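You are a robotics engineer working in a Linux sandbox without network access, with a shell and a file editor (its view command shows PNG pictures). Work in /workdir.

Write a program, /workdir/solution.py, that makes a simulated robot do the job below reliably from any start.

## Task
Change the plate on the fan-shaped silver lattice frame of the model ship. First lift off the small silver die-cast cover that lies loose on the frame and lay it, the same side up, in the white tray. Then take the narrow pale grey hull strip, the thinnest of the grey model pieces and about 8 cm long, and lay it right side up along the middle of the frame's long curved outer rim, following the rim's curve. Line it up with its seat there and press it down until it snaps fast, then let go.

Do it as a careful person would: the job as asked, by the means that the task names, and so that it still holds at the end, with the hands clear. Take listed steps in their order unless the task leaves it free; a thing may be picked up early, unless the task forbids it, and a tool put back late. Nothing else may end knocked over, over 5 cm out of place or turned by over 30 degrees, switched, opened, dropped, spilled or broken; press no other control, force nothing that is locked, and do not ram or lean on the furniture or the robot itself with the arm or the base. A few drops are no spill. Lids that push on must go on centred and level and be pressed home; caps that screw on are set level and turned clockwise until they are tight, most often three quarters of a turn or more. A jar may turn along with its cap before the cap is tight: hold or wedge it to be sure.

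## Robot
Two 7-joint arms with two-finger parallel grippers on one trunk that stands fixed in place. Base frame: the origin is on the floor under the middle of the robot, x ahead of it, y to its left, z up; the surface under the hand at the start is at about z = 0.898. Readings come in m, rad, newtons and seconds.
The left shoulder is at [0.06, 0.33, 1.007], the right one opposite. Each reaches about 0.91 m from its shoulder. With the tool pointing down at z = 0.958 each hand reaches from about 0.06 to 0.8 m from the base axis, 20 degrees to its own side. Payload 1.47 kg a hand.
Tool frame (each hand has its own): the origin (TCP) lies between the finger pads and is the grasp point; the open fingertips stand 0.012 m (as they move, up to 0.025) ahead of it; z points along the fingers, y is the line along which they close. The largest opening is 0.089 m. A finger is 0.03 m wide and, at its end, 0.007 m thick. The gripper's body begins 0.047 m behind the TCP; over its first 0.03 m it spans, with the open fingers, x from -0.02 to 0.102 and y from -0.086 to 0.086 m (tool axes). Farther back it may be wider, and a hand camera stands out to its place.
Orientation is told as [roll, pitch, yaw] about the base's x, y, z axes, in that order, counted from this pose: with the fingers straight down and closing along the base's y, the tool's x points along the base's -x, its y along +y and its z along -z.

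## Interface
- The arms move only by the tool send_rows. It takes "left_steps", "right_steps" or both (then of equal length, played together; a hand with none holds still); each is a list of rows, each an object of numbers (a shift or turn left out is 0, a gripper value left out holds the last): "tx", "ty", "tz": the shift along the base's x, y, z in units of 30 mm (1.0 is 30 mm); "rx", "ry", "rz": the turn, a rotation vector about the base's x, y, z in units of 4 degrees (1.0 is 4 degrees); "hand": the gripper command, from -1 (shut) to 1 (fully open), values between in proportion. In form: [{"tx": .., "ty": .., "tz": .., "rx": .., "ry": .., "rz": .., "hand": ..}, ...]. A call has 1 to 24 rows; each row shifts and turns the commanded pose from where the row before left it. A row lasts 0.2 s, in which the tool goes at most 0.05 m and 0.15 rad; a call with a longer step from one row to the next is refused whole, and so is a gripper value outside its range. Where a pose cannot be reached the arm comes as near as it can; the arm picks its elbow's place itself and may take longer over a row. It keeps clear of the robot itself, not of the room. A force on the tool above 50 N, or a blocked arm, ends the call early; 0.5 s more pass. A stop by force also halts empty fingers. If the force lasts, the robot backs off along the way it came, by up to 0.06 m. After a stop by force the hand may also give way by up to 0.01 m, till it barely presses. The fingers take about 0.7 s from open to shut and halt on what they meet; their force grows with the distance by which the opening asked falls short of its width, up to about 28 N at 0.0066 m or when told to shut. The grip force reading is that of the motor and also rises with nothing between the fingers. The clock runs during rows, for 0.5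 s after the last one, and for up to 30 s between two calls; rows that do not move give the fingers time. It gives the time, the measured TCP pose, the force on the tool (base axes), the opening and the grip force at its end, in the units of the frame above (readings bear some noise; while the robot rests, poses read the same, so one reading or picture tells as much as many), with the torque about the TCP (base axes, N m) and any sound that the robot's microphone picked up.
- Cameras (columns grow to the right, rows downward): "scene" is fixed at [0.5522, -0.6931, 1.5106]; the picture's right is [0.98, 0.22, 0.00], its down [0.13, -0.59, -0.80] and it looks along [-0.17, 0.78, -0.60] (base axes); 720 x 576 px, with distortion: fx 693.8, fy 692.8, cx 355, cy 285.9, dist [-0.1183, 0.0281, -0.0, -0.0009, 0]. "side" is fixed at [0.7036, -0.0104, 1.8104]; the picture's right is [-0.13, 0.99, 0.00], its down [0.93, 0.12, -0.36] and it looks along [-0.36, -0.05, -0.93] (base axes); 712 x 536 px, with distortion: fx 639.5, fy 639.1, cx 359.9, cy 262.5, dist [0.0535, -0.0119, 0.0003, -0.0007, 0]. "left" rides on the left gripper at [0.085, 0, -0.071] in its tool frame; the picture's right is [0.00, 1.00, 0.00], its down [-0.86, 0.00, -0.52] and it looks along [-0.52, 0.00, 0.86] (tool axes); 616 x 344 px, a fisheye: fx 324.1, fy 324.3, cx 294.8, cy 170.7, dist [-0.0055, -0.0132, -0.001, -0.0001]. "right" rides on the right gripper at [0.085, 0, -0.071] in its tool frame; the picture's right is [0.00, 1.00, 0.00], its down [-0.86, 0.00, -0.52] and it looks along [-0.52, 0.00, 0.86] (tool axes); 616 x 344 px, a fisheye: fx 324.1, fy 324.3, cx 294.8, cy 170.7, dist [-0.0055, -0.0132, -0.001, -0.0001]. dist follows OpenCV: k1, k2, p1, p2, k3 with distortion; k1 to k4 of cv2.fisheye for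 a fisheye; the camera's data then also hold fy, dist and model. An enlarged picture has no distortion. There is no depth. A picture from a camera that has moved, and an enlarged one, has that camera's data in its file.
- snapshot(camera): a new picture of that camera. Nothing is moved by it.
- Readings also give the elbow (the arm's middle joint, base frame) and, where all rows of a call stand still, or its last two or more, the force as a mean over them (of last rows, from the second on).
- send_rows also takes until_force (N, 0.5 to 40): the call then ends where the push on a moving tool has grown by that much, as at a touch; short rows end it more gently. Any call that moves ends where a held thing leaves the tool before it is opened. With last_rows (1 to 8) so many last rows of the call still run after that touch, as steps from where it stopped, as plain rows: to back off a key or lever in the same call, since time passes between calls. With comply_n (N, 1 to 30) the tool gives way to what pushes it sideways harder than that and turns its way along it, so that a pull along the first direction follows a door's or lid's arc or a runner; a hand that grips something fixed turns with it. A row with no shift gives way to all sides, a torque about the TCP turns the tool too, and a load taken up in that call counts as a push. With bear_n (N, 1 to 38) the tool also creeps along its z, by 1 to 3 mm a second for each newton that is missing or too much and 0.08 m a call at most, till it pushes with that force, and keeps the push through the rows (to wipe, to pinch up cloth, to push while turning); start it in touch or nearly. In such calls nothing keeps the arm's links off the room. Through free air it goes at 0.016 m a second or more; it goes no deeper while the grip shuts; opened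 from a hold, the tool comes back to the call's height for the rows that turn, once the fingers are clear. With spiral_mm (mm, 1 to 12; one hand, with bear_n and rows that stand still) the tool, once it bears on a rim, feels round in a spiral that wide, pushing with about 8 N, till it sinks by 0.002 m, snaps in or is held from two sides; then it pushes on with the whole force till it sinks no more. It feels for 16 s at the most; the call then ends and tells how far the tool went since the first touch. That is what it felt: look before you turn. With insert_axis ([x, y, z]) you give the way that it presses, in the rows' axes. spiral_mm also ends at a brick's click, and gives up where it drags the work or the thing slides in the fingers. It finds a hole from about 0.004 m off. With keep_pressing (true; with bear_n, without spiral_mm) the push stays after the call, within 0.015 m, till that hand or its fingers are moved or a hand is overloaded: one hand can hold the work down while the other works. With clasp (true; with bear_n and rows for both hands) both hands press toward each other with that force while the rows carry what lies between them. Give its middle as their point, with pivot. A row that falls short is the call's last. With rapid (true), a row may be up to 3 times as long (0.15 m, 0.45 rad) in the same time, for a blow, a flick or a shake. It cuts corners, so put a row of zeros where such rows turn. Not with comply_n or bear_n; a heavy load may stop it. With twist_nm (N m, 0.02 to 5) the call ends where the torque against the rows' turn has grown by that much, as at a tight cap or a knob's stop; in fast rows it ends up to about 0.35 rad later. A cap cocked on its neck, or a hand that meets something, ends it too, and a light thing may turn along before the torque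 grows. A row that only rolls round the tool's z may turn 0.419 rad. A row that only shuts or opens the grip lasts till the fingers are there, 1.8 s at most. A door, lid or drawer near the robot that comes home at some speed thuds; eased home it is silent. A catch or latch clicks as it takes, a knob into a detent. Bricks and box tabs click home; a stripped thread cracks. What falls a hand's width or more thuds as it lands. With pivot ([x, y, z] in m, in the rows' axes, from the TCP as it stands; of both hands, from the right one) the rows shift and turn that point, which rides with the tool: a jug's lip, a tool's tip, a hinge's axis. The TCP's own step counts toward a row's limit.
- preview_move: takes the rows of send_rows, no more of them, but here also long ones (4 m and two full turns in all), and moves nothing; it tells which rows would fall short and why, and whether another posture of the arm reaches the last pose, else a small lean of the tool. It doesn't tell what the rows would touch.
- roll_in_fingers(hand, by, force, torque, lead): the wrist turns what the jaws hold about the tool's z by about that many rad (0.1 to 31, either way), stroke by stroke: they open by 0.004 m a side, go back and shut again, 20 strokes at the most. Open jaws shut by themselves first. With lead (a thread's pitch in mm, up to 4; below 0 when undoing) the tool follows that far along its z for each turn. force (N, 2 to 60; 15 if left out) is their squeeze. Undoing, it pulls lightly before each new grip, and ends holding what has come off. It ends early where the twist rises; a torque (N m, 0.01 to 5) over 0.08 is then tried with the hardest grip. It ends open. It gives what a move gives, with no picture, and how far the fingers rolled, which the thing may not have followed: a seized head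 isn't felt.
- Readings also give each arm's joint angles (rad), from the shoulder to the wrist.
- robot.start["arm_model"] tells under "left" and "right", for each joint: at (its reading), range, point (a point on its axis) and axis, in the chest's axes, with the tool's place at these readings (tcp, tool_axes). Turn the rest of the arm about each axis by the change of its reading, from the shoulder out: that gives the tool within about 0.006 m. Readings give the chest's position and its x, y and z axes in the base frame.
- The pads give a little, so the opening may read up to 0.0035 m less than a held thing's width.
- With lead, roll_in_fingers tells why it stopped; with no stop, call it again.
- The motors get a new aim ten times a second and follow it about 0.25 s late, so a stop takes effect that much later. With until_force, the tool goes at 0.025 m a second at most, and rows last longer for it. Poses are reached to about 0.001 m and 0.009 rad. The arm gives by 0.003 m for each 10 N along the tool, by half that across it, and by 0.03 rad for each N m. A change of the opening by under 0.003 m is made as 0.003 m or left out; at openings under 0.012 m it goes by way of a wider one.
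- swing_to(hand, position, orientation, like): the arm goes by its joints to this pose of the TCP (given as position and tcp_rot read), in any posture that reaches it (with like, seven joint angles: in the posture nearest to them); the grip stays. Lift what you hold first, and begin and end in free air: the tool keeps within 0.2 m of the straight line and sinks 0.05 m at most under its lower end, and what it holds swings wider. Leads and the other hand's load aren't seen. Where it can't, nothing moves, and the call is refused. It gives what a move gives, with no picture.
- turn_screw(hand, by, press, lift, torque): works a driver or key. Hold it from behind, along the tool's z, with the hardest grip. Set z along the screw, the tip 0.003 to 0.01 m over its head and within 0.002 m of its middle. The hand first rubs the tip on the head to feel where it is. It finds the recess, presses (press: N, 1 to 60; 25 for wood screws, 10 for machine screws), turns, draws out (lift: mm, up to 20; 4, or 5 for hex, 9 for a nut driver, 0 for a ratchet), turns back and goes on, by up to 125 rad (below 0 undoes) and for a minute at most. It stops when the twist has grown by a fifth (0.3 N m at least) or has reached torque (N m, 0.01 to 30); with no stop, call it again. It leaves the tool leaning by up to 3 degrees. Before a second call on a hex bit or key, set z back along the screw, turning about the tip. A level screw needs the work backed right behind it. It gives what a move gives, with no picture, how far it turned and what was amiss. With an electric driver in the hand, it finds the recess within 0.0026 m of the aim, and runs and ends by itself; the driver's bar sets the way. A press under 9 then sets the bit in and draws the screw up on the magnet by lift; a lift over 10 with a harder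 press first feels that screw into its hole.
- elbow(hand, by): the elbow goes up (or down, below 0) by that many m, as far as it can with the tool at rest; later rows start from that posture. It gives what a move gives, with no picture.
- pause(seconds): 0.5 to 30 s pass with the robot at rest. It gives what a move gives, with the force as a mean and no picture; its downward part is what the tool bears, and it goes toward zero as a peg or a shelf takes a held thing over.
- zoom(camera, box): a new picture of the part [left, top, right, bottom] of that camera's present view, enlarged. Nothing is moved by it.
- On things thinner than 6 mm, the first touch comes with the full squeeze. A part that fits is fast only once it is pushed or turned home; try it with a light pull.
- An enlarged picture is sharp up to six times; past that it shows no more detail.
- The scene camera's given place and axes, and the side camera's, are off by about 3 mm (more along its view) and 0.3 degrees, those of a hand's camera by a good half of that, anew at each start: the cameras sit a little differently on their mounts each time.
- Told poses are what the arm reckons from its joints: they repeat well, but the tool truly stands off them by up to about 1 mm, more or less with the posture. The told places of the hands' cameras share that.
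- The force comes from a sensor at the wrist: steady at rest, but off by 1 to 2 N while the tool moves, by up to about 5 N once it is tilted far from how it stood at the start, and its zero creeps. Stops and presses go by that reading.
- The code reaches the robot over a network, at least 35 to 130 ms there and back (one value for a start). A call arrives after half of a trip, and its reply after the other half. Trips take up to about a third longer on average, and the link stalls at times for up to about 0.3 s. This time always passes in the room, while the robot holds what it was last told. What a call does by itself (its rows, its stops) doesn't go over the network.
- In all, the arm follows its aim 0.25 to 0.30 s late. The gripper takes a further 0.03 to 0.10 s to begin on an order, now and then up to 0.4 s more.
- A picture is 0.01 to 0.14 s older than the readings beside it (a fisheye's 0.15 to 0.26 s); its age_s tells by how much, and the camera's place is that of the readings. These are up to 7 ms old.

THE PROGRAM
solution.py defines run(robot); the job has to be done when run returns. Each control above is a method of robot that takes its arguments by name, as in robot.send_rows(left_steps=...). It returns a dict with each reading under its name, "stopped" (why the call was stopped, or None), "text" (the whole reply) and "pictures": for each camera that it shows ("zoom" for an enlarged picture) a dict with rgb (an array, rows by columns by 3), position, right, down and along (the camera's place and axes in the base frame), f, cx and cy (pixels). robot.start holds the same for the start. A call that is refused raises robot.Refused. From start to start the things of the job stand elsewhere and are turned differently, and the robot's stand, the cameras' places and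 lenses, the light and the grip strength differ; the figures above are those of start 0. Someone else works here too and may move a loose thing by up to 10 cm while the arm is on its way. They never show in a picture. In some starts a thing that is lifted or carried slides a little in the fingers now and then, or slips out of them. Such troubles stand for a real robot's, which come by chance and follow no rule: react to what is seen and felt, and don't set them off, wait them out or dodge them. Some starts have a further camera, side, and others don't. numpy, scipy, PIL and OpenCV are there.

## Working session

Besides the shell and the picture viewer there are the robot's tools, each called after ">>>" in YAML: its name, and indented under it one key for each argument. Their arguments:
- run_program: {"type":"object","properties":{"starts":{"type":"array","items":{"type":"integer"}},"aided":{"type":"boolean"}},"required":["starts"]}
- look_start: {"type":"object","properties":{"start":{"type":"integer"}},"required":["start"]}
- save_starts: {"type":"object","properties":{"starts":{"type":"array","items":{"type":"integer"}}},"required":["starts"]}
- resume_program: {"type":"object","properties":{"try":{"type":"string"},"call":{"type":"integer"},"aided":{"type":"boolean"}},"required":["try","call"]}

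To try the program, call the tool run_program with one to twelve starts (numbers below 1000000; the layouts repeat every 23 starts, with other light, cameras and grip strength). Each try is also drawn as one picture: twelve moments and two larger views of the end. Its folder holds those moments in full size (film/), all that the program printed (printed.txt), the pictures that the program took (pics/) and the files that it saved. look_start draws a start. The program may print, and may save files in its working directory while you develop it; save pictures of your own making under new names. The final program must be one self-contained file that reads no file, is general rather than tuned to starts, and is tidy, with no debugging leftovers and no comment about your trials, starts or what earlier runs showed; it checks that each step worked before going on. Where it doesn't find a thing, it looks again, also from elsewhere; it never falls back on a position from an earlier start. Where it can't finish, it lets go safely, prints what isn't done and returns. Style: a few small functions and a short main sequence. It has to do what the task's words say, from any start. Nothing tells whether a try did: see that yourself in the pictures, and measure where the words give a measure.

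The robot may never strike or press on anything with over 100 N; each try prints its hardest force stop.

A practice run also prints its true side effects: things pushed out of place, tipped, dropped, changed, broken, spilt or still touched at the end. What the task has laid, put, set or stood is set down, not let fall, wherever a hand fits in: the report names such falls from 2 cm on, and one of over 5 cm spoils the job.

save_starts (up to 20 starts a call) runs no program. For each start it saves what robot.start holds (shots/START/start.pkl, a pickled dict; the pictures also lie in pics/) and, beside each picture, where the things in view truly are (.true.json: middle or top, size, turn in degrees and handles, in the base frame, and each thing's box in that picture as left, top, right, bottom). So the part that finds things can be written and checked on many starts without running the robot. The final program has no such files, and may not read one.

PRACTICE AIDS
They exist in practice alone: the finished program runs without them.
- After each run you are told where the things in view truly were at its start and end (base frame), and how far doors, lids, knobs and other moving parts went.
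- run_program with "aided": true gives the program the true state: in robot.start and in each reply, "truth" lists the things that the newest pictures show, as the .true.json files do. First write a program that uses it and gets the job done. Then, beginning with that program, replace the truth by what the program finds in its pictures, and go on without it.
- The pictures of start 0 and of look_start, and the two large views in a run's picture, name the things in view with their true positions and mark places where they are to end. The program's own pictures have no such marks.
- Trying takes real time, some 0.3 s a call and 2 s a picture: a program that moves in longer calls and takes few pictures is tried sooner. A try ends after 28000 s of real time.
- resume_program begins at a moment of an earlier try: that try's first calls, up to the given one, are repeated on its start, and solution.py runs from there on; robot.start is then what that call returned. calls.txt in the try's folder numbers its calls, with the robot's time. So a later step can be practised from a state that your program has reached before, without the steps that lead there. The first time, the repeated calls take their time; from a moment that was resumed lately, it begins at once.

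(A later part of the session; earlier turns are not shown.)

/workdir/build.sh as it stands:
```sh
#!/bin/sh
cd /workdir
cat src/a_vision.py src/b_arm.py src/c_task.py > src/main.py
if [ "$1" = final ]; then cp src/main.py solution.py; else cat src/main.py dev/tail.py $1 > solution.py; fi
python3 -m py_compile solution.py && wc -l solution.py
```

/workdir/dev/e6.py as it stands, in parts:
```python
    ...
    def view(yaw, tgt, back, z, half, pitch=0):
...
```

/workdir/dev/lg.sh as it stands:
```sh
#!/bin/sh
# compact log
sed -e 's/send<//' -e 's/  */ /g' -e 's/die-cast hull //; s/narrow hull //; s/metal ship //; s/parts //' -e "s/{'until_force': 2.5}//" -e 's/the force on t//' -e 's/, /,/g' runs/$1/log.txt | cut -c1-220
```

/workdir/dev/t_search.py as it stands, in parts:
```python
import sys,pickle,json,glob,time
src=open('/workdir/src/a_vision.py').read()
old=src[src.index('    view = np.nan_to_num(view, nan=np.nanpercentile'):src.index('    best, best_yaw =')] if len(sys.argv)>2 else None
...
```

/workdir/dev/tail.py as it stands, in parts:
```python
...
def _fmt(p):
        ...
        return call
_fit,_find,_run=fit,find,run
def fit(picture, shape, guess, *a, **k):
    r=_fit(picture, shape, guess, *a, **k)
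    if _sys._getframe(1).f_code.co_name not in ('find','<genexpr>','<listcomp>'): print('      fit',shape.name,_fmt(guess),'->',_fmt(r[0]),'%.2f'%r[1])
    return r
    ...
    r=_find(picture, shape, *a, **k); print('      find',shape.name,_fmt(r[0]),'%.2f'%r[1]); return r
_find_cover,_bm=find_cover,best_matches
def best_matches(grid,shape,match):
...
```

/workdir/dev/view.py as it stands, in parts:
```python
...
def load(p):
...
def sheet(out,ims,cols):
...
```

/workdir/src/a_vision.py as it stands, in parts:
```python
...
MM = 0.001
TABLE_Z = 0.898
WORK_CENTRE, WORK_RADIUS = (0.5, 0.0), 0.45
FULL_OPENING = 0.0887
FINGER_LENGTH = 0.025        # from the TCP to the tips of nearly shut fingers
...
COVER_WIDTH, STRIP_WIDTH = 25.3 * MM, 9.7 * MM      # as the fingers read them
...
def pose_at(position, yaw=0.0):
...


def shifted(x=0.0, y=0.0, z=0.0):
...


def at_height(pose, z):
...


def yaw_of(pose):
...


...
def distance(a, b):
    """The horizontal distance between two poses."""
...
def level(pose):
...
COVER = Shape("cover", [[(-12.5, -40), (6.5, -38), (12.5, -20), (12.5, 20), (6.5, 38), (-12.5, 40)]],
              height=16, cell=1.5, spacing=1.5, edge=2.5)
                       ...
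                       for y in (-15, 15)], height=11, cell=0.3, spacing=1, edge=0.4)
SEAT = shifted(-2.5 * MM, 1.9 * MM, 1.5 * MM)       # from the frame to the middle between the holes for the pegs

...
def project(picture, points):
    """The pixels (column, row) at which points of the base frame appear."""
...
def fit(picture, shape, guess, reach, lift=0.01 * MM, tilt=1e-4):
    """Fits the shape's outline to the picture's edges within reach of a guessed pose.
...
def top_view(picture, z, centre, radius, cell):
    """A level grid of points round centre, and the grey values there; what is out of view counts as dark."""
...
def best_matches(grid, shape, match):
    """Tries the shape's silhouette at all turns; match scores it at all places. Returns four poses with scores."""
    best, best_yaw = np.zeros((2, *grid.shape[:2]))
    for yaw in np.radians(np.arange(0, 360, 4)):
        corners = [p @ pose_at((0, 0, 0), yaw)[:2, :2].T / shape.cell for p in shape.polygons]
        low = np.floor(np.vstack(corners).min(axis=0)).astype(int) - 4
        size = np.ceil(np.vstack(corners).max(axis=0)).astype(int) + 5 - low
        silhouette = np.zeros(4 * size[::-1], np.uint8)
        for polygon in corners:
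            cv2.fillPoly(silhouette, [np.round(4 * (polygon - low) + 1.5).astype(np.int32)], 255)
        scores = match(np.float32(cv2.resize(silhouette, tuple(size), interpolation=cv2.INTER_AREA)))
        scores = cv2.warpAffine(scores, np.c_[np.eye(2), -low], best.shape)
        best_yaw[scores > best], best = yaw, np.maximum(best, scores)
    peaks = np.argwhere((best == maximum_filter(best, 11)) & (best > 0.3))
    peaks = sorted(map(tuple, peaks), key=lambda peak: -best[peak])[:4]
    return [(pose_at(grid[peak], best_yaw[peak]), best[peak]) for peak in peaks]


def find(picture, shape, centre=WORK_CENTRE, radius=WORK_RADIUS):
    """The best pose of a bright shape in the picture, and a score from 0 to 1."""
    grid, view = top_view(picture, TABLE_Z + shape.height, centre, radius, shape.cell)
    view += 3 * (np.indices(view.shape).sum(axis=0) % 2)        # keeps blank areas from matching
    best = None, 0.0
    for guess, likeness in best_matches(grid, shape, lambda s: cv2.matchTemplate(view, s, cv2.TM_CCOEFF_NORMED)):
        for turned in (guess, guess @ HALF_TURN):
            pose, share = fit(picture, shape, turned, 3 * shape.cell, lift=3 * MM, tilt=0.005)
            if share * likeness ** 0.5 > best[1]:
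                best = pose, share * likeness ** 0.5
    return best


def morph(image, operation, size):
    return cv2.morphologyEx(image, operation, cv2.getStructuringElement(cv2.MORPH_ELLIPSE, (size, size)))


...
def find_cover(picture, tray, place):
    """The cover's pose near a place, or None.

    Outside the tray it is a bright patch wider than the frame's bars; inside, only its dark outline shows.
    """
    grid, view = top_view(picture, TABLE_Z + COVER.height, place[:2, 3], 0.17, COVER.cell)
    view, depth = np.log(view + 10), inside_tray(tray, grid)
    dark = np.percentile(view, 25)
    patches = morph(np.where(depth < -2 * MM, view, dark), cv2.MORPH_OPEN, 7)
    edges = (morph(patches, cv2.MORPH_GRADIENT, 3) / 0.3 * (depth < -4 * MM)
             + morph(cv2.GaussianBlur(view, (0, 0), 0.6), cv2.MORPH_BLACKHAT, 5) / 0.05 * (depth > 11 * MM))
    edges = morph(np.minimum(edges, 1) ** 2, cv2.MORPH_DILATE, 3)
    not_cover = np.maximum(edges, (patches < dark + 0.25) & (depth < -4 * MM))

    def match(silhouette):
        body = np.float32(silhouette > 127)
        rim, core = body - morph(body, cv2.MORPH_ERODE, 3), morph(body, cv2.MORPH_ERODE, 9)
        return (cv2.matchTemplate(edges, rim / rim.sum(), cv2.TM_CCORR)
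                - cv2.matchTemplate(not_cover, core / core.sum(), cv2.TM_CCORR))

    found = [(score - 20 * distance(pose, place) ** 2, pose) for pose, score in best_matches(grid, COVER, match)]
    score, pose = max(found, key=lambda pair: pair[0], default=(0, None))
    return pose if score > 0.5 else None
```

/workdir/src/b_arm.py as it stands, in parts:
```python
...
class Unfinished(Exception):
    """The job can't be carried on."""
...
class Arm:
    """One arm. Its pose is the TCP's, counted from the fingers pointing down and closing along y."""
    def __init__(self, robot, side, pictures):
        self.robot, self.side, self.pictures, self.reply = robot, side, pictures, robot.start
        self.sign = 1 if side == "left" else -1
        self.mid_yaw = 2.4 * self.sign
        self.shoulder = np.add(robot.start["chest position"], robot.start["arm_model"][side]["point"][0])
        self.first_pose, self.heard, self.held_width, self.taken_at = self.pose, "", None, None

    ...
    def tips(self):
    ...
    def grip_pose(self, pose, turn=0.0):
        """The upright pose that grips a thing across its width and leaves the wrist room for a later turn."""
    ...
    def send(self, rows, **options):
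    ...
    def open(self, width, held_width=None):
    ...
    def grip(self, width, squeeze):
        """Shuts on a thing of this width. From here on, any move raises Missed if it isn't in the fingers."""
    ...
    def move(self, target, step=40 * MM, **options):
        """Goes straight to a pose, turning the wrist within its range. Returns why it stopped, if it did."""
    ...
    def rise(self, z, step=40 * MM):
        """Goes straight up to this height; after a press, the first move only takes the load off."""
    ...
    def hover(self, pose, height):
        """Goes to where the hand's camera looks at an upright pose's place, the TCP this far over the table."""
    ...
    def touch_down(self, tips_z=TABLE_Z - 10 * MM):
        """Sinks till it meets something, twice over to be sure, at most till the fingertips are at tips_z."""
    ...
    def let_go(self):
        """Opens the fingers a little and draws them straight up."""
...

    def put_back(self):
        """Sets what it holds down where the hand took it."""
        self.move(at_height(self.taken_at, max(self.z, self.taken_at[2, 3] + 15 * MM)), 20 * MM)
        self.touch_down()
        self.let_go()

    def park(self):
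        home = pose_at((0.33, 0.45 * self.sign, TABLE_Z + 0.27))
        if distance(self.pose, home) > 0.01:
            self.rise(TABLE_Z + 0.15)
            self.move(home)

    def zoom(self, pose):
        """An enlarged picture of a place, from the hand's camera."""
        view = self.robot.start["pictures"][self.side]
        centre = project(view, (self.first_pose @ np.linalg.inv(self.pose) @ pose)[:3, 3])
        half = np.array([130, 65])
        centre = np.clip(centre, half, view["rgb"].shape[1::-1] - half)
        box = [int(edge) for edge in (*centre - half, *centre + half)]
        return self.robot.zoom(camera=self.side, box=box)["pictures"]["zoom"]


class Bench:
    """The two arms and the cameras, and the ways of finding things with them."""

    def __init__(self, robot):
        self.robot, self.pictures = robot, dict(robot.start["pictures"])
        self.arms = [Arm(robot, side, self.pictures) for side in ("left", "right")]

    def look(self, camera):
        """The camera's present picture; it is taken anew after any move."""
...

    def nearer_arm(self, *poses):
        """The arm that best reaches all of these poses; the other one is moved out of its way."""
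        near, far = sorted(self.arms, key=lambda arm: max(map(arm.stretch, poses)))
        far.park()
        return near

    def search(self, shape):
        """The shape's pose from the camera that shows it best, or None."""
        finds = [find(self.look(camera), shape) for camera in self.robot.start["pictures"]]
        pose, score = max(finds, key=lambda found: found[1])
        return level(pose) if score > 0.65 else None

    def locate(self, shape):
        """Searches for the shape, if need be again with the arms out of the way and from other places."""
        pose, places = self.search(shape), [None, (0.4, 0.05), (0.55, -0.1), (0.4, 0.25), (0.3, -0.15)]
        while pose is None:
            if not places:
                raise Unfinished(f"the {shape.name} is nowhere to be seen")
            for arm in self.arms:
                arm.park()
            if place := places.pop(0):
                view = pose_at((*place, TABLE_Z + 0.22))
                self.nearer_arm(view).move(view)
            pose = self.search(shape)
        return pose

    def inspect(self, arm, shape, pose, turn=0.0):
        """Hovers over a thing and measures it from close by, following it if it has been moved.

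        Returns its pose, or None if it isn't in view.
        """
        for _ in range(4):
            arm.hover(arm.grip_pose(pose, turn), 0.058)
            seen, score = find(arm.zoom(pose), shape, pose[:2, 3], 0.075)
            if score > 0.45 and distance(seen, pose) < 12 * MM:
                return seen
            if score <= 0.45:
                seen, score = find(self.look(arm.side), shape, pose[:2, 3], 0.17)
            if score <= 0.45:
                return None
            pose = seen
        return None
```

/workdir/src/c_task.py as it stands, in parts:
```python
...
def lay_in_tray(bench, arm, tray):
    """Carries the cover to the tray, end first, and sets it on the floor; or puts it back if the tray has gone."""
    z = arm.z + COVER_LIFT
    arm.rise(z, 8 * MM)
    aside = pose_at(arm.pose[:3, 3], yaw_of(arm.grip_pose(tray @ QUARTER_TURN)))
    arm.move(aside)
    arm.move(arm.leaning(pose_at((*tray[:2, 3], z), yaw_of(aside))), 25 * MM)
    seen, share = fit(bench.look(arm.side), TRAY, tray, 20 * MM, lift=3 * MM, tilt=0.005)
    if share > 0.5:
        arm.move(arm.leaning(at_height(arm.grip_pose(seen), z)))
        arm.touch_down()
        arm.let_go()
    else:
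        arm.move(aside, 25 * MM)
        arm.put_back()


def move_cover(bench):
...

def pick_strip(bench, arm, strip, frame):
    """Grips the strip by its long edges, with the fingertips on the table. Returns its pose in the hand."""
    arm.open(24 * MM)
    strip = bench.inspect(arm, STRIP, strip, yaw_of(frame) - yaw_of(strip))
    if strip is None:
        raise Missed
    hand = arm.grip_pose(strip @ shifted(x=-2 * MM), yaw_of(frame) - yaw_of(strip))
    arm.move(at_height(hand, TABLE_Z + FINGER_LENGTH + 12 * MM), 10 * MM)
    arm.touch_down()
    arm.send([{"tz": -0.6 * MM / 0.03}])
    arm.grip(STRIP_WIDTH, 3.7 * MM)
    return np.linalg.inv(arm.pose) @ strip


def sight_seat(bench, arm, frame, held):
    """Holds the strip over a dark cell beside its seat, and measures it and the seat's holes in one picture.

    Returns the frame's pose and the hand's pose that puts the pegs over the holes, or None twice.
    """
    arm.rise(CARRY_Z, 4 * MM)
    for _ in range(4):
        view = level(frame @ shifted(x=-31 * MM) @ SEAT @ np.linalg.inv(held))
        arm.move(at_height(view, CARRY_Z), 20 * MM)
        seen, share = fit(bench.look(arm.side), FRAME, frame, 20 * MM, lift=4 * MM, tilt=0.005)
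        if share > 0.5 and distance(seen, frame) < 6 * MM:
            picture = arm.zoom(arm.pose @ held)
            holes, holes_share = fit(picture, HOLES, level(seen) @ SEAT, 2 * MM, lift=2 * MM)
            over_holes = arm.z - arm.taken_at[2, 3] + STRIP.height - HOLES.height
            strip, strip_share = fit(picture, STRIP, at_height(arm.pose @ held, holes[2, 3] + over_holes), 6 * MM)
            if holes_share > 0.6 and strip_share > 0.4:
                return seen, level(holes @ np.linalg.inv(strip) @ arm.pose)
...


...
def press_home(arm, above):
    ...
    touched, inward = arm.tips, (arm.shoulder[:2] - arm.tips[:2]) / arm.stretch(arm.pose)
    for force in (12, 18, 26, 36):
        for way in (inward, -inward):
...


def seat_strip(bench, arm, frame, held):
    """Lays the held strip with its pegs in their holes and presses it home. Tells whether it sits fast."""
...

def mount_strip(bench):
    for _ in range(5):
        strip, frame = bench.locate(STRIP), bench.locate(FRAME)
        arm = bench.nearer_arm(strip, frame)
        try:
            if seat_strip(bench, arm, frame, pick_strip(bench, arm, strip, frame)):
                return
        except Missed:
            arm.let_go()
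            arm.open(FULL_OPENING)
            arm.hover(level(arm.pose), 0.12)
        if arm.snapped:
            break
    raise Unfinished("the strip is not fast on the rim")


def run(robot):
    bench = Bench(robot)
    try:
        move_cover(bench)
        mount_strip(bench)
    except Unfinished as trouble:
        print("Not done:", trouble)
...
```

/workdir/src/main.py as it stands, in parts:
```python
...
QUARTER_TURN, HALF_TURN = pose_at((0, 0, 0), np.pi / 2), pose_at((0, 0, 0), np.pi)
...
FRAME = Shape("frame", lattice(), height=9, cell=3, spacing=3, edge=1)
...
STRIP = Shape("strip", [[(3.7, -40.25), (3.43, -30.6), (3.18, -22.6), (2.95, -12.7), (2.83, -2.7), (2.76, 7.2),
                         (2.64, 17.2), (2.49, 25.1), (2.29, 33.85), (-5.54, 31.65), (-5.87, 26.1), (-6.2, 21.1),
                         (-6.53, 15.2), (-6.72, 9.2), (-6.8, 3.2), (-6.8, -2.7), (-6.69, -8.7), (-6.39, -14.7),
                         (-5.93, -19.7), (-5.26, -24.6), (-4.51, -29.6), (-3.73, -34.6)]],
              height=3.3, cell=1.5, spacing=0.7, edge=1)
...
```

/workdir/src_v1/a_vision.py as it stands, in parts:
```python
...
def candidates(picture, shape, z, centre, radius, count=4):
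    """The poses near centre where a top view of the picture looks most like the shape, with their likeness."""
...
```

```bash
cd /workdir && cat > dev/x_half.py <<'EOF'

SEAT = SEAT @ HALF_TURN
_gp = Arm.grip_pose
def _grip_pose(self, pose, turn=None):
    return _gp(self, pose, 0.0 if turn is None else turn + np.pi)
Arm.grip_pose = _grip_pose
def _run(robot):
    bench = Bench(robot)
    move_cover(bench)
    strip, frame = bench.locate(STRIP), bench.locate(FRAME)
    arm = bench.nearer_arm(strip, frame)
    print('RESULT', seat_strip(bench, arm, frame, pick_strip(bench, arm, strip, frame)))
EOF
./build.sh dev/x_half.py
```

```text
698 solution.py
```

>>> run_program:
  starts: [0]
  aided: true

```text
start 0: the program ran to its end; ended at 192 s after 134 calls; force stops 1, the hardest at 58 N; side effects: spine strip is still touched; picture: runs/039_start0/film.png
truly, at the start (base frame, m): die-cast hull cover middle [0.451, -0.101, 0.912], turned -90.0 degrees; parts tray top [0.62, -0.05, 0.903], turned -90.0 degrees; metal ship frame middle [0.42, -0.1, 0.903], turned -90.0 degrees; narrow hull strip middle [0.349, 0.148, 0.899], turned -90.0 degrees; port frame screw middle [0.339, -0.056, 0.913], turned to -0.0 degrees (shut 0.0, open 3240.0); starboard frame screw middle [0.339, -0.144, 0.913], turned to -0.0 degrees (shut 0.0, open 3240.0); tweezers middle [0.596, 0.08, 0.905], turned -21.0 degrees; tweezers leg middle [0.591, 0.088, 0.905], turned to -0.0 degrees (shut 0.0, open 5.0); phone middle [0.595, 0.243, 0.906], turned -96.0 degrees; remote number 9 key middle [0.651, 0.16, 0.917], slid to -0.0 (shut 0.0, open 0.001); remote number 8 key middle [0.654, 0.17, 0.917], slid to -0.0 (shut 0.0, open 0.001); strip of black tape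 middle [0.549, -0.211, 0.9], turned -90.0 degrees; remote number 6 key middle [0.661, 0.157, 0.917], slid to -0.0 (shut 0.0, open 0.001); remote number 7 key middle [0.657, 0.181, 0.917], slid to -0.0 (shut 0.0, open 0.001); measuring cup middle [0.664, 0.11, 0.916], turned -90.0 degrees; remote number 5 key middle [0.664, 0.167, 0.917], slid to -0.0 (shut 0.0, open 0.001)
truly, at the end (base frame, m): die-cast hull cover middle [0.621, -0.05, 0.909], turned 89.0 degrees; parts tray top [0.62, -0.05, 0.903], turned -90.0 degrees; metal ship frame middle [0.414, -0.096, 0.903], turned -90.0 degrees; narrow hull strip middle [0.492, -0.091, 0.961], turned 91.0 degrees; strip of black tape middle [0.549, -0.211, 0.9], turned -90.0 degrees; parts tray middle [0.62, -0.05, 0.91], turned -90.0 degrees; nipper handle middle [0.611, -0.227, 0.904], turned to -0.0 degrees (shut 0.0, open 16.0); starboard frame screw middle [0.333, -0.141, 0.913], turned to 0.0 degrees (shut 0.0, open 3240.0); port frame screw middle [0.333, -0.052, 0.913], turned to 0.0 degrees (shut 0.0, open 3240.0); sprue nippers middle [0.657, -0.23, 0.904], turned -106.0 degrees; tweezers middle [0.596, 0.08, 0.905], turned -21.0 degrees; tweezers leg middle [0.591, 0.088, 0.905], turned to -0.0 degrees (shut 0.0, open 5.0); large deck panel middle [0.715, -0.184, 0.905], turned -18.0 degrees; computer mouse middle [0.611, -0.337, 0.918], turned -78.0 degrees; small screw middle [0.771, -0.12, 0.906], turned 17.0 degrees; measuring cup middle [0.664, 0.11, 0.916], turned -90.0 degrees
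truly, parts that move: port frame screw turns from 0 (shut) to 3240 (open) degrees: -0 at the start, -0 to -0 on the way, 0 at the end; starboard frame screw turns from 0 (shut) to 3240 (open) degrees: -0 at the start, -0 to -0 on the way, 0 at the end; tweezers leg turns from 0 (shut) to 5 (open) degrees: -0 at the start, -0 to -0 on the way, -0 at the end; remote number 9 key slides from 0 (shut) to 1 (open) mm: -0 at the start, -0 to -0 on the way, -0 at the end; remote number 8 key slides from 0 (shut) to 1 (open) mm: -0 at the start, -0 to -0 on the way, -0 at the end; remote number 6 key slides from 0 (shut) to 1 (open) mm: -0 at the start, -0 to -0 on the way, -0 at the end; remote number 7 key slides from 0 (shut) to 1 (open) mm: -0 at the start, -0 to -0 on the way, -0 at the end; remote number 5 key slides from 0 (shut) to 1 (open) mm: -0 at the start, -0 to -0 on the way, -0 at the end
slips 0
```

```bash
cd /workdir && r=$(ls runs | tail -1); sh dev/lg.sh $r | sed -n '/find strip.*0.9[0-9]$/,$p' | grep -v "^ find" | cut -c1-150 | tail -90
```

```text
 83 127.7 R press_home n=3 {'bear_n': 18} p=[507.5,-104.6,933.6] rot=[0.8,0.3,-89.1] F=[-0.8,-0.8,18.2] op=0.0 g=22 
 84 129.0 R press_home n=3 {'bear_n': 18} p=[507.6,-104.6,933.6] rot=[0.6,0.3,-89.0] F=[-3.0,-1.5,19.0] op=0.0 g=22 
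 85 130.2 R press_home n=3 {'bear_n': 18} p=[508.0,-104.6,933.6] rot=[0.5,0.2,-89.0] F=[-4.5,-3.6,18.3] op=0.0 g=22 
 86 131.5 R press_home n=3 {'bear_n': 18} p=[508.1,-104.6,933.6] rot=[0.3,0.1,-89.0] F=[-6.4,-4.2,18.0] op=0.0 g=22 
 87 132.8 R press_home n=3 {'bear_n': 18} p=[509.0,-103.9,933.5] rot=[0.3,0.1,-88.9] F=[-6.4,-3.9,18.1] op=0.0 g=22 
 TRUE frame ([0.419,-0.1,0.903],-90.0,0)
 TRUE strip ([0.507,-0.095,0.908],90.0,2)
 88 134.0 R press_home n=3 {'bear_n': 18} p=[510.5,-103.6,933.3] rot=[0.4,0.1,-88.9] F=[-4.7,-3.2,17.3] op=0.0 g=22 
 TRUE strip ([0.508,-0.095,0.908],90.0,1)
 89 135.3 R press_home n=3 {'bear_n': 26} p=[510.5,-103.6,933.2] rot=[0.5,0.3,-88.9] F=[-7.7,-4.0,25.5] op=0.0 g=22 
 TRUE strip ([0.508,-0.095,0.908],90.0,0)
 90 136.5 R press_home n=3 {'bear_n': 26} p=[510.9,-103.7,933.2] rot=[0.9,0.4,-89.1] F=[-2.9,-2.6,24.7] op=0.0 g=22 
 91 137.8 R press_home n=3 {'bear_n': 26} p=[510.9,-103.7,933.2] rot=[1.0,0.5,-89.1] F=[-2.7,-2.5,25.8] op=0.0 g=23 
 92 139.1 R press_home n=3 {'bear_n': 26} p=[510.8,-103.7,933.2] rot=[1.2,0.5,-89.1] F=[-0.7,-1.9,25.0] op=0.0 g=22 
 93 140.3 R press_home n=3 {'bear_n': 26} p=[510.8,-103.7,933.2] rot=[1.4,0.5,-89.1] F=[0.9,-1.3,25.6] op=0.0 g=22 
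 94 141.6 R press_home n=3 {'bear_n': 26} p=[510.5,-103.8,933.3] rot=[1.9,0.7,-88.8] F=[5.1,1.8,25.7] op=0.0 g=22 
 TRUE strip ([0.508,-0.095,0.908],91.0,2)
 95 142.9 R press_home n=3 {'bear_n': 26} p=[510.4,-103.8,933.2] rot=[2.1,0.7,-88.7] F=[6.6,2.0,26.6] op=0.0 g=22 
 96 144.4 R press_home n=3 {'bear_n': 26} p=[510.3,-103.8,933.2] rot=[2.2,0.8,-88.7] F=[8.3,2.7,25.7] op=0.0 g=22 
 97 145.7 R press_home n=3 {'bear_n': 26} p=[509.0,-104.2,933.2] rot=[2.2,0.8,-88.7] F=[7.3,1.9,26.2] op=0.0 g=22 
 TRUE frame ([0.418,-0.101,0.903],-90.0,0)
 TRUE strip ([0.506,-0.095,0.908],90.0,2)
 98 146.9 R press_home n=3 {'bear_n': 26} p=[508.4,-104.6,933.5] rot=[2.3,0.8,-88.7] F=[7.6,2.3,27.5] op=0.0 g=22 
 TRUE frame ([0.417,-0.101,0.903],-90.0,0)
 TRUE strip ([0.505,-0.096,0.908],90.0,2)
 99 148.2 R press_home n=3 {'bear_n': 26} p=[507.8,-104.8,933.4] rot=[2.3,0.9,-88.7] F=[9.1,2.7,25.7] op=0.0 g=22 
100 149.4 R press_home n=3 {'bear_n': 26} p=[505.7,-105.7,933.2] rot=[2.2,0.8,-88.7] F=[7.0,1.8,26.8] op=0.0 g=22 
 TRUE frame ([0.414,-0.102,0.903],-90.0,0)
 TRUE strip ([0.503,-0.097,0.908],89.0,2)
101 150.7 R press_home n=3 {'bear_n': 26} p=[505.8,-105.7,933.2] rot=[1.9,0.8,-88.7] F=[4.3,1.3,27.7] op=0.0 g=22 
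102 151.9 R press_home n=3 {'bear_n': 26} p=[505.9,-105.6,933.2] rot=[1.7,0.7,-88.6] F=[2.9,0.9,26.8] op=0.0 g=22 
 TRUE strip ([0.503,-0.097,0.908],89.0,1)
103 153.3 R press_home n=3 {'bear_n': 26} p=[506.0,-105.6,933.2] rot=[1.5,0.6,-88.7] F=[1.3,-0.7,26.3] op=0.0 g=22 
104 154.5 R press_home n=3 {'bear_n': 26} p=[506.1,-105.6,933.1] rot=[1.3,0.6,-88.7] F=[-1.3,-1.7,27.4] op=0.0 g=22 
 TRUE strip ([0.503,-0.097,0.908],89.0,0)
105 155.8 R press_home n=3 {'bear_n': 26} p=[506.2,-105.5,933.1] rot=[1.2,0.5,-88.7] F=[-2.8,-1.9,26.7] op=0.0 g=22 
 TRUE strip ([0.503,-0.097,0.908],90.0,0)
106 157.1 R press_home n=3 {'bear_n': 26} p=[506.4,-105.4,933.3] rot=[1.0,0.4,-88.6] F=[-4.4,-2.4,26.0] op=0.0 g=23 
 TRUE strip ([0.503,-0.097,0.908],90.0,1)
107 158.3 R press_home n=3 {'bear_n': 26} p=[506.5,-105.4,933.3] rot=[0.8,0.4,-88.6] F=[-6.3,-4.5,26.8] op=0.0 g=22 
108 159.6 R press_home n=3 {'bear_n': 26} p=[507.2,-105.1,933.3] rot=[0.5,0.3,-88.6] F=[-8.6,-5.0,25.9] op=0.0 g=22 
 TRUE frame ([0.415,-0.102,0.903],-90.0,0)
 TRUE strip ([0.503,-0.096,0.908],90.0,1)
109 160.9 R press_home n=3 {'bear_n': 26} p=[507.8,-104.5,933.2] rot=[0.6,0.3,-88.6] F=[-8.0,-4.5,25.5] op=0.0 g=22 
 TRUE frame ([0.415,-0.101,0.903],-90.0,0)
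 TRUE strip ([0.504,-0.096,0.908],90.0,1)
110 162.2 R press_home n=3 {'bear_n': 26} p=[508.2,-104.3,933.2] rot=[0.5,0.3,-88.6] F=[-9.2,-5.3,26.3] op=0.0 g=22 
 TRUE frame ([0.416,-0.101,0.903],-90.0,0)
111 163.4 R press_home n=3 {'bear_n': 26} p=[510.0,-103.7,933.1] rot=[0.6,0.3,-88.6] F=[-8.7,-4.2,26.2] op=0.0 g=21 
 TRUE frame ([0.417,-0.101,0.903],-90.0,0)
 TRUE strip ([0.506,-0.095,0.908],90.0,1)
112 164.7 R press_home n=3 {'bear_n': 26} p=[510.2,-103.6,933.1] rot=[0.4,0.3,-88.6] F=[-10.0,-5.4,26.8] op=0.0 g=22 
113 166.0 R press_home n=3 {'bear_n': 26} p=[511.6,-102.5,933.2] rot=[0.5,0.3,-88.6] F=[-9.4,-4.8,26.2] op=0.0 g=23 
 TRUE frame ([0.418,-0.101,0.903],-89.0,0)
 TRUE strip ([0.507,-0.094,0.908],90.0,1)
114 167.2 R press_home n=3 {'bear_n': 36} p=[511.6,-102.6,933.1] rot=[0.6,0.4,-88.6] F=[-12.6,-5.6,35.6] op=0.0 g=22 
115 168.5 R press_home n=3 {'bear_n': 36} p=[511.5,-102.6,933.1] rot=[0.8,0.4,-88.6] F=[-10.5,-5.0,35.1] op=0.0 g=22 
116 169.7 R press_home n=3 {'bear_n': 36} p=[511.4,-102.6,933.1] rot=[1.2,0.5,-88.6] F=[-7.2,-4.2,34.7] op=0.0 g=22 
117 171.0 R press_home n=3 {'bear_n': 36} p=[511.3,-102.6,933.1] rot=[1.4,0.5,-88.6] F=[-5.9,-3.7,35.5] op=0.0 g=22 
118 172.3 R press_home n=3 {'bear_n': 36} p=[511.2,-102.7,933.1] rot=[1.6,0.6,-88.6] F=[-3.9,-1.7,36.0] op=0.0 g=22 
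119 173.5 R press_home n=3 {'bear_n': 36} p=[511.2,-102.7,933.1] rot=[1.7,0.7,-88.6] F=[-1.5,-0.8,35.1] op=0.0 g=22 
120 174.8 R press_home n=3 {'bear_n': 36} p=[511.1,-102.7,933.1] rot=[1.9,0.7,-88.6] F=[0.1,-0.2,36.0] op=0.0 g=23 
 TRUE strip ([0.507,-0.094,0.908],90.0,0)
121 176.0 R press_home n=3 {'bear_n': 36} p=[511.0,-102.8,932.9] rot=[2.1,0.8,-88.6] F=[2.2,0.3,35.2] op=0.0 g=22 
 TRUE frame ([0.418,-0.1,0.903],-89.0,0)
122 177.3 R press_home n=3 {'bear_n': 36} p=[510.9,-102.9,932.9] rot=[2.3,0.9,-88.6] F=[3.2,1.9,35.8] op=0.0 g=22 
 TRUE frame ([0.418,-0.101,0.903],-89.0,0)
123 178.5 R press_home n=3 {'bear_n': 36} p=[510.8,-102.9,933.0] rot=[2.6,0.9,-88.6] F=[6.8,2.8,35.8] op=0.0 g=22 
 TRUE strip ([0.507,-0.094,0.908],90.0,1)
124 179.8 R press_home n=3 {'bear_n': 36} p=[510.7,-102.9,933.0] rot=[2.8,1.0,-88.6] F=[9.4,3.5,34.9] op=0.0 g=22 
125 181.0 R press_home n=3 {'bear_n': 36} p=[510.6,-103.0,933.0] rot=[3.0,1.1,-88.6] F=[11.3,4.0,35.6] op=0.0 g=22 
 TRUE frame ([0.418,-0.1,0.903],-89.0,0)
126 182.1 R press_home n=3 {'bear_n': 36} p=[509.3,-102.8,932.4] rot=[2.8,0.7,-88.5] F=[0.3,0.7,0.2] op=2.9 g=24 STOP he tool passed its limit at 58 N
 TRUE frame ([0.414,-0.096,0.903],-90.0,0)
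 TRUE strip ([0.506,-0.088,0.912],91.0,17)
127 183.4 R press_home n=3 {'bear_n': 36} p=[511.6,-102.2,932.0] rot=[3.2,0.5,-88.9] F=[-8.7,-3.0,27.4] op=2.9 g=24 
 TRUE strip ([0.509,-0.088,0.911],91.0,16)
128 184.7 R press_home n=3 {'bear_n': 36} p=[511.7,-102.2,931.8] rot=[3.4,0.3,-88.9] F=[-9.9,-3.6,34.6] op=2.9 g=24 
 TRUE strip ([0.509,-0.087,0.911],90.0,16)
129 185.9 R press_home n=3 {'bear_n': 36} p=[511.8,-102.2,931.8] rot=[3.6,0.3,-88.9] F=[-8.8,-3.4,35.8] op=2.9 g=24 
130 187.4 R press_home n=3 {'bear_n': 36} p=[511.8,-102.2,931.8] rot=[3.8,0.4,-88.8] F=[-6.7,-2.7,35.2] op=2.9 g=24 
131 188.6 R press_home n=3 {'bear_n': 36} p=[511.6,-102.3,931.8] rot=[4.1,0.7,-88.6] F=[-2.7,-0.4,34.4] op=2.9 g=25 
 TRUE strip ([0.509,-0.087,0.911],91.0,15)
132 189.8 R move n=2 p=[505.9,-105.8,958.5] rot=[3.1,1.0,-88.8] F=[0.0,0.3,-0.2] op=2.9 g=24 
 TRUE strip ([0.503,-0.091,0.938],90.0,16)
133 190.7 R move n=1 p=[506.2,-105.8,983.7] rot=[3.1,1.0,-88.6] F=[0.2,-0.1,0.4] op=2.9 g=24 
 TRUE strip ([0.503,-0.09,0.963],91.0,16)
134 191.8 R open n=1 p=[506.0,-105.4,982.5] rot=[3.1,1.0,-88.7] F=[-0.1,0.0,0.2] op=23.9 g=0 
 TRUE strip ([0.492,-0.091,0.961],91.0,16)
RESULT False
```

```bash
cd /workdir && python3 - <<'EOF'
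exec(open('dev/view.py').read())
ims=[]
for n in ['107','126','149','152']:
    p=load(f'runs/033_start24/pics/{n}_zoom.png'); print(n,p['rgb'].shape,p['f'],p['cx'],p['cy'],p['position'])
    ims.append(cv2.resize(p['rgb'][...,::-1],None,fx=.6,fy=.6,interpolation=cv2.INTER_AREA))
sheet('/tmp/a.png',ims,2)
import glob,collections
print(collections.Counter((cv2.imread(f).shape) for f in glob.glob('runs/0[0-2]*/pics/*zoom.png')))
EOF
grep -h zoom runs/00*/calls.txt | cut -c1-140 | sort -k3 | awk 'NR%12==0' | head
```

```text
107 (616, 616, 3) 708.5 304.7 270.8 [0.5451 0.0347 1.0261]
126 (616, 616, 3) 709.6 309.9 275.7 [0.5494 0.0317 1.0268]
149 (616, 616, 3) 709.2 304.7 275.5 [0.5641 0.0276 1.0271]
152 (616, 616, 3) 707.8 310.0 265.9 [0.568  0.0619 1.0269]
Counter({(616, 616, 3): 243, (579, 720, 3): 10, (539, 712, 3): 3})
19 23.8 s zoom
26 12.6 s zoom
38 46.0 s zoom
8 9.2 s zoom
```

View /tmp/a.png

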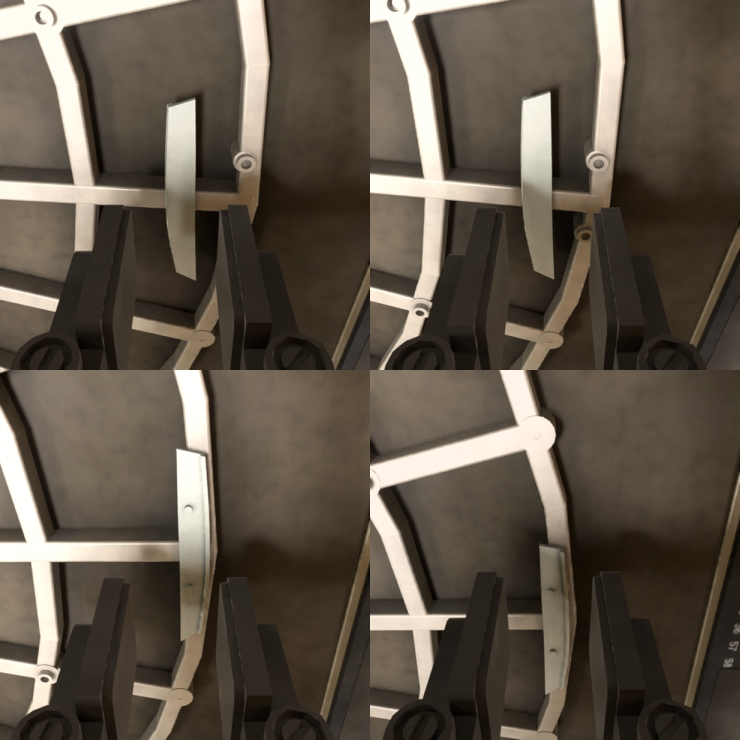

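```bash
cd /workdir && for r in 033_start24 033_start30 027_start1 027_start3 033_start27; do echo == $r; sh dev/lg.sh $r | grep -B2 -A1 "left the tool" | cut -c1-170; done
```

```text
== 033_start24
 13 22.8 L open n=1 p=[512.0,-50.0,934.0] rot=[0.0,0.1,89.6] F=[0.4,0.0,-0.1] op=25.2 g=28 
 TRUE cover ([0.512,-0.051,0.912],-92.0,0)
 14 24.3 L move n=4 p=[512.6,-50.0,961.4] rot=[0.0,0.1,89.6] F=[0.1,0.0,-0.1] op=0.0 g=22 STOP the held thing left the tool; the commanded pose is now the measured one 
 TRUE cover ([0.509,-0.054,0.912],-95.0,0)
--
 fit seat (570.2 -46.6 907.4 | 0.00 0.00 0.09) -> (569.3 -45.8 906.8 | -0.00 -0.00 0.43) 1.00
 fit strip (539.5 -47.1 918.7 | -0.04 -0.01 0.42) -> (539.7 -45.1 918.7 | -0.04 -0.01 -0.80) 0.60
 75 104.7 L move n=3 p=[567.5,-48.6,939.4] rot=[0.0,-0.2,91.5] F=[0.3,0.0,-0.3] op=6.5 g=0 STOP the held thing left the tool; the commanded pose is now the measured one 
 TRUE strip ([0.549,-0.05,0.907],-86.0,12)
--
 fit seat (568.7 -47.7 910.6 | 0.00 0.00 -0.04) -> (568.7 -48.9 910.0 | 0.00 -0.00 0.37) 1.00
 fit strip (536.4 -48.2 910.3 | 0.32 0.43 -0.12) -> (534.7 -52.4 910.3 | 0.32 0.43 -1.10) 0.47
115 156.1 R move n=4 p=[567.7,-43.2,950.5] rot=[-0.2,-0.2,-88.7] F=[0.1,-0.5,-0.1] op=5.3 g=0 STOP the held thing left the tool; the commanded pose is now the measured on
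 TRUE strip ([0.567,-0.05,0.91],-88.0,177)
--
 fit seat (573.3 -50.6 910.2 | 0.00 0.00 0.07) -> (573.0 -49.3 909.7 | -0.00 -0.00 0.37) 1.00
 fit strip (543.1 -50.4 910.7 | -0.28 -0.47 -0.15) -> (546.6 -47.7 910.7 | -0.28 -0.47 -0.05) 0.25
180 228.6 R move n=23 p=[565.3,-50.0,948.9] rot=[0.2,-0.5,-90.2] F=[0.6,-0.5,0.3] op=6.0 g=0 STOP the held thing left the tool; the commanded pose is now the measured one
 TRUE strip ([0.565,-0.049,0.909],-89.0,167)
== 033_start30
 15 27.7 R move n=12 p=[319.4,-150.8,960.8] rot=[-0.2,-0.1,-0.1] F=[0.0,0.1,-0.4] op=25.2 g=24 
 TRUE cover ([0.319,-0.151,0.939],-1.0,0)
 16 29.2 R move n=13 p=[421.5,-133.5,961.1] rot=[-0.3,0.1,-0.1] F=[0.1,0.2,0.0] op=0.0 g=18 STOP the held thing left the tool; the commanded pose is now the measured one 
 TRUE cover ([0.363,-0.145,0.913],-13.0,2)
--
 37 51.6 R move n=2 p=[367.8,-145.2,961.2] rot=[0.1,0.2,-0.3] F=[0.0,0.1,-0.7] op=25.2 g=25 
 TRUE cover ([0.362,-0.145,0.941],-1.0,2)
 38 52.8 R move n=11 p=[444.6,-130.2,961.9] rot=[-0.3,0.1,-0.3] F=[0.2,0.2,0.1] op=0.0 g=20 STOP the held thing left the tool; the commanded pose is now the measured one 
 TRUE cover ([0.387,-0.155,0.911],16.0,11)
--
106 136.9 R move n=5 p=[349.9,100.8,941.3] rot=[0.1,0.1,-90.1] F=[0.0,-0.2,-0.2] op=9.6 g=16 
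 TRUE strip ([0.35,0.098,0.918],-91.0,1)
107 138.5 R move n=13 p=[348.5,17.0,941.9] rot=[0.1,0.3,-89.9] F=[0.2,-0.4,-0.3] op=5.2 g=0 STOP the held thing left the tool; the commanded pose is now the measured one 
 TRUE strip ([0.356,0.063,0.899],-90.0,0)
== 027_start1
 13 22.8 R open n=1 p=[511.6,-52.9,933.6] rot=[-0.1,0.1,-90.0] F=[-0.3,-0.1,-0.2] op=25.2 g=28 
 TRUE cover ([0.512,-0.051,0.912],-92.0,0)
 14 24.1 R move n=4 p=[511.4,-53.4,960.7] rot=[0.0,0.1,-90.0] F=[-0.2,-0.2,-0.2] op=0.0 g=22 STOP the held thing left the tool; the commanded pose is now the measured one
 TRUE cover ([0.512,-0.052,0.912],-92.0,0)
--
 34 45.1 R move n=4 p=[508.7,-54.7,961.8] rot=[-0.1,0.1,-90.0] F=[0.1,0.1,0.0] op=24.1 g=1 
 TRUE cover ([0.51,-0.058,0.913],-92.0,2)
 35 45.6 R move n=12 p=[508.6,-54.9,961.3] rot=[-0.1,0.1,-88.0] F=[-0.2,0.0,0.1] op=0.0 g=20 STOP the held thing left the tool; the commanded pose is now the measured one
 TRUE cover ([0.509,-0.058,0.912],-92.0,0)
--
 54 65.2 R open n=1 p=[506.4,-59.0,934.1] rot=[0.4,0.2,-90.0] F=[-0.2,-0.2,0.1] op=25.2 g=28 
 TRUE cover ([0.507,-0.058,0.912],-92.0,0)
 55 66.7 R move n=4 p=[506.1,-59.1,961.8] rot=[0.4,0.2,-90.0] F=[-0.4,0.0,-0.5] op=0.0 g=21 STOP the held thing left the tool; the commanded pose is now the measured one 
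 TRUE cover ([0.504,-0.061,0.912],-91.0,0)
== 027_start3
 15 27.3 R move n=12 p=[506.5,-105.5,961.0] rot=[-0.4,0.3,-179.7] F=[0.1,0.0,-0.3] op=25.2 g=28 
 TRUE cover ([0.512,-0.106,0.94],178.0,1)
 16 28.6 R move n=9 p=[572.0,-88.3,962.5] rot=[-1.3,2.8,-179.6] F=[0.0,-0.1,0.0] op=0.0 g=22 STOP the held thing left the tool; the commanded pose is now the measured one
 TRUE cover ([0.529,-0.101,0.912],179.0,0)
== 033_start27
 14 25.4 L move n=4 p=[421.1,-161.7,961.5] rot=[-0.1,0.2,90.4] F=[-0.3,0.0,-0.4] op=25.2 g=28 
 TRUE cover ([0.421,-0.161,0.94],-91.0,0)
 15 28.2 L move n=12 p=[420.5,-162.0,961.5] rot=[0.2,0.1,172.7] F=[-0.2,-0.2,0.1] op=0.0 g=21 STOP the held thing left the tool; the commanded pose is now the measured on
 TRUE cover ([0.424,-0.16,0.912],-32.0,0)
```

```bash
cd /workdir && cp -r src src_v1 && python3 - <<'EOF'
p='src/a_vision.py'; s=open(p).read()
a=s.index('def find(picture'); b=s.index('def morph')
s=s[:a]+'''def candidates(picture, shape, centre=WORK_CENTRE, radius=WORK_RADIUS):
    """Yields likely poses of a bright shape in the picture, each with a score from 0 to 1."""
    grid, view = top_view(picture, TABLE_Z + shape.height, centre, radius, shape.cell)
    view += 3 * (np.indices(view.shape).sum(axis=0) % 2)        # keeps blank areas from matching
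    for guess, likeness in best_matches(grid, shape, lambda s: cv2.matchTemplate(view, s, cv2.TM_CCOEFF_NORMED)):
        pose, share = best(fit(picture, shape, turned, 3 * shape.cell, lift=3 * MM, tilt=0.005)
                           for turned in (guess, guess @ HALF_TURN))
        yield pose, share * likeness ** 0.5


def best(scored):
    """The pose with the highest score, and that score."""
    return max(scored, key=lambda pair: pair[1], default=(None, 0.0))


'''+s[b:]
s=s.replace('''    best, best_yaw = np.zeros((2, *grid.shape[:2]))''','''    top, top_yaw = np.zeros((2, *grid.shape[:2]))''')
s=s.replace('''np.c_[np.eye(2), -low], best.shape)
        best_yaw[scores > best], best = yaw, np.maximum(best, scores)
    peaks = np.argwhere((best == maximum_filter(best, 11)) & (best > 0.3))
    peaks = sorted(map(tuple, peaks), key=lambda peak: -best[peak])[:4]
    return [(pose_at(grid[peak], best_yaw[peak]), best[peak]) for peak in peaks]''','''np.c_[np.eye(2), -low], top.shape)
        top_yaw[scores > top], top = yaw, np.maximum(top, scores)
    peaks = np.argwhere((top == maximum_filter(top, 11)) & (top > 0.3))
    peaks = sorted(map(tuple, peaks), key=lambda peak: -top[peak])[:4]
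    return [(pose_at(grid[peak], top_yaw[peak]), top[peak]) for peak in peaks]''')
s=s.replace('''    found = [(score - 20 * distance(pose, place) ** 2, pose) for pose, score in best_matches(grid, COVER, match)]
    score, pose = max(found, key=lambda pair: pair[0], default=(0, None))
''','''    pose, score = best((pose, score - 20 * distance(pose, place) ** 2)
                       for pose, score in best_matches(grid, COVER, match))
''')
s=s.replace('''SEAT = shifted(-2.5''','''STRIP_MIDDLE = np.array([-2, -3]) * MM              # from the strip's origin, which lies between its pegs
SEAT = shifted(-2.5''')
open(p,'w').write(s)

p='src/b_arm.py'; s=open(p).read()
a=s.index('    def zoom(self, pose)'); b=s.index('class Bench')
s=s[:a].rstrip()+'\n\n\n'+s[b:]
s=s.replace("self.first_pose, self.heard, self.held_width, self.taken_at = self.pose, \"\", None, None","self.heard, self.held_width, self.taken_at = \"\", None, None")
a=s.index('    def put_back'); b=s.index('    def park')
s=s[:a]+'''    def set_down(self, hand):
        """Carries what it holds to over this pose of the hand, and sets it down there."""
        self.rise(max(hand[2, 3], self.taken_at[2, 3]) + 19 * MM, 4 * MM)
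        self.move(at_height(hand, self.z), 20 * MM)
        self.touch_down()
        self.let_go()

'''+s[b:]
a=s.index('    def search(self'); b=s.index('    def locate(self')
s=s[:a]+'''    def search(self, shape):
        """The shape's pose from the camera that shows it best, or None. The strip has to pass a closer look."""
        found = [(score, pose, camera) for camera in self.robot.start["pictures"]
                 for pose, score in candidates(self.look(camera), shape)]
        for score, pose, camera in sorted(found, key=lambda entry: -entry[0])[:6]:
            if shape is STRIP:
                pose, score = best(candidates(self.zoom(camera, pose), STRIP, pose[:2, 3], 0.075))
            if score > 0.65:
                return level(pose)
        return None

'''+s[b:]
s=s.replace('''    def nearer_arm(self''','''    def zoom(self, camera, pose):
        """An enlarged picture of the 12 cm round a place."""
        view = self.look(camera)
        half = min(0.062 * view["f"] / np.linalg.norm(pose[:3, 3] - view["position"]), 130) * np.array([1, 0.5])
        centre = np.clip(project(view, pose[:3, 3]), half, view["rgb"].shape[1::-1] - half)
        box = [int(edge) for edge in (*centre - half, *centre + half)]
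        return self.robot.zoom(camera=camera, box=box)["pictures"]["zoom"]

    def nearer_arm(self''')
s=s[:s.index('\n    def inspect')]
open(p,'w').write(s)

p='src/c_task.py'; s=open(p).read()
s=s.replace("        arm.move(aside, 25 * MM)\n        arm.put_back()","        arm.move(aside, 25 * MM)\n        arm.set_down(arm.taken_at)")
s=s.replace("arm.put_back()","arm.set_down(arm.taken_at)").replace("arm.zoom(","bench.zoom(arm.side, ")
a=s.index('def pick_strip'); b=s.index('def sight_seat')
s=s[:a]+'''def grip_spot(strip, frame):
    """Where to grip the strip, and whether it lies clear of the frame.

    On the frame, that is where the fingers reach the table between the bars or, failing that, the raised end.
    """
    bars = (FRAME.points @ frame[:3, :3].T + frame[:3, 3] - strip[:3, 3]) @ strip[:3, :2] - STRIP_MIDDLE
    clear = not (np.abs(bars) < (22 * MM, 45 * MM)).all(axis=1).any()
    free = [along for along in np.arange(-24, 25, 3) * MM
            if not (np.abs(bars - (0, along)) < 18 * MM).all(axis=1).any()]
    support = np.median([y for x, y in bars if abs(x) < 5 * MM and abs(y) < 37 * MM] or [0])
    along = min(free, key=abs, default=np.clip(support + np.copysign(12 * MM, support), -27 * MM, 27 * MM))
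    return strip @ shifted(*STRIP_MIDDLE) @ shifted(y=along + 3 * MM * clear), clear


def pick_strip(bench, arm, strip, frame):
    """Checks the strip's place from close by and grips it by its long edges, as deep as the fingers go.

    Returns its pose in the hand, or None if it didn't lie flat on the table.
    """
    turn = yaw_of(frame) - yaw_of(strip)
    arm.open(24 * MM)
    arm.hover(arm.grip_pose(strip, turn), 0.058)
    seen, score = best(candidates(bench.zoom(arm.side, strip), STRIP, strip[:2, 3], 0.075))
    if score < 0.65 or distance(seen, strip) > 25 * MM:
        raise Missed
    seen_frame, share = fit(bench.look(arm.side), FRAME, frame, 20 * MM, lift=4 * MM, tilt=0.005)
    spot, clear = grip_spot(level(seen), seen_frame if share > 0.5 else frame)
    if not clear:
        arm.open(16 * MM)
    arm.move(at_height(arm.grip_pose(spot, turn), TABLE_Z + FINGER_LENGTH + 20 * MM), 10 * MM)
    arm.touch_down()
    arm.send([{"tz": -0.6 * MM / 0.03}])
    arm.grip(STRIP_WIDTH, 3.7 * MM)
    return np.linalg.inv(arm.pose) @ seen if clear and arm.tips[2] < TABLE_Z + 2 * MM else None


'''+s[b:]
a=s.index('def mount_strip'); b=s.index('def run(')
s=s[:a]+'''def mount_strip(bench):
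    home = None
    for _ in range(12):
        strip, frame = bench.locate(STRIP), bench.locate(FRAME)
        home = strip if home is None else home
        arm = bench.nearer_arm(strip, frame, home)
        try:
            held = pick_strip(bench, arm, strip, frame)
            if held is None:
                arm.set_down(arm.grip_pose(home))
            elif seat_strip(bench, arm, frame, held):
                return
        except Missed:
            arm.let_go()
            arm.open(FULL_OPENING)
            arm.hover(level(arm.pose), 0.12)
        if arm.snapped:
            break
    raise Unfinished("the strip is not fast on the rim")


'''+s[b:]
s=s.replace('''    for force in (12, 18, 26, 36):''','''    for force in (12, 18, 25, 32):''')
open(p,'w').write(s)

p='dev/tail.py'; s=open(p).read()
s=s.replace("_fit,_find,_run=fit,find,run","_fit,_cand,_run=fit,candidates,run").replace("('find','<genexpr>','<listcomp>')","('<genexpr>','<listcomp>')")
a=s.index('def find(picture'); b=s.index('_find_cover,_bm')
s=s[:a]+'''def candidates(picture, shape, *a, **k):
    r=list(_cand(picture, shape, *a, **k)); q=sorted(r,key=lambda p:-p[1])
    if q and (a or q[0][1]>0.4): print('      find'+('Z' if a else ''),shape.name,_fmt(q[0][0]),' '.join('%.2f'%s for p,s in q[:2]))
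    return r
'''+s[b:]
open(p,'w').write(s)
EOF
sed -n '/def set_down/,/def park/p' src/b_arm.py
```

```text
    def set_down(self, hand):
        """Carries what it holds to over this pose of the hand, and sets it down there."""
        self.rise(max(hand[2, 3], self.taken_at[2, 3]) + 19 * MM, 4 * MM)
        self.move(at_height(hand, self.z), 20 * MM)
        self.touch_down()
        self.let_go()

    def park(self):
```

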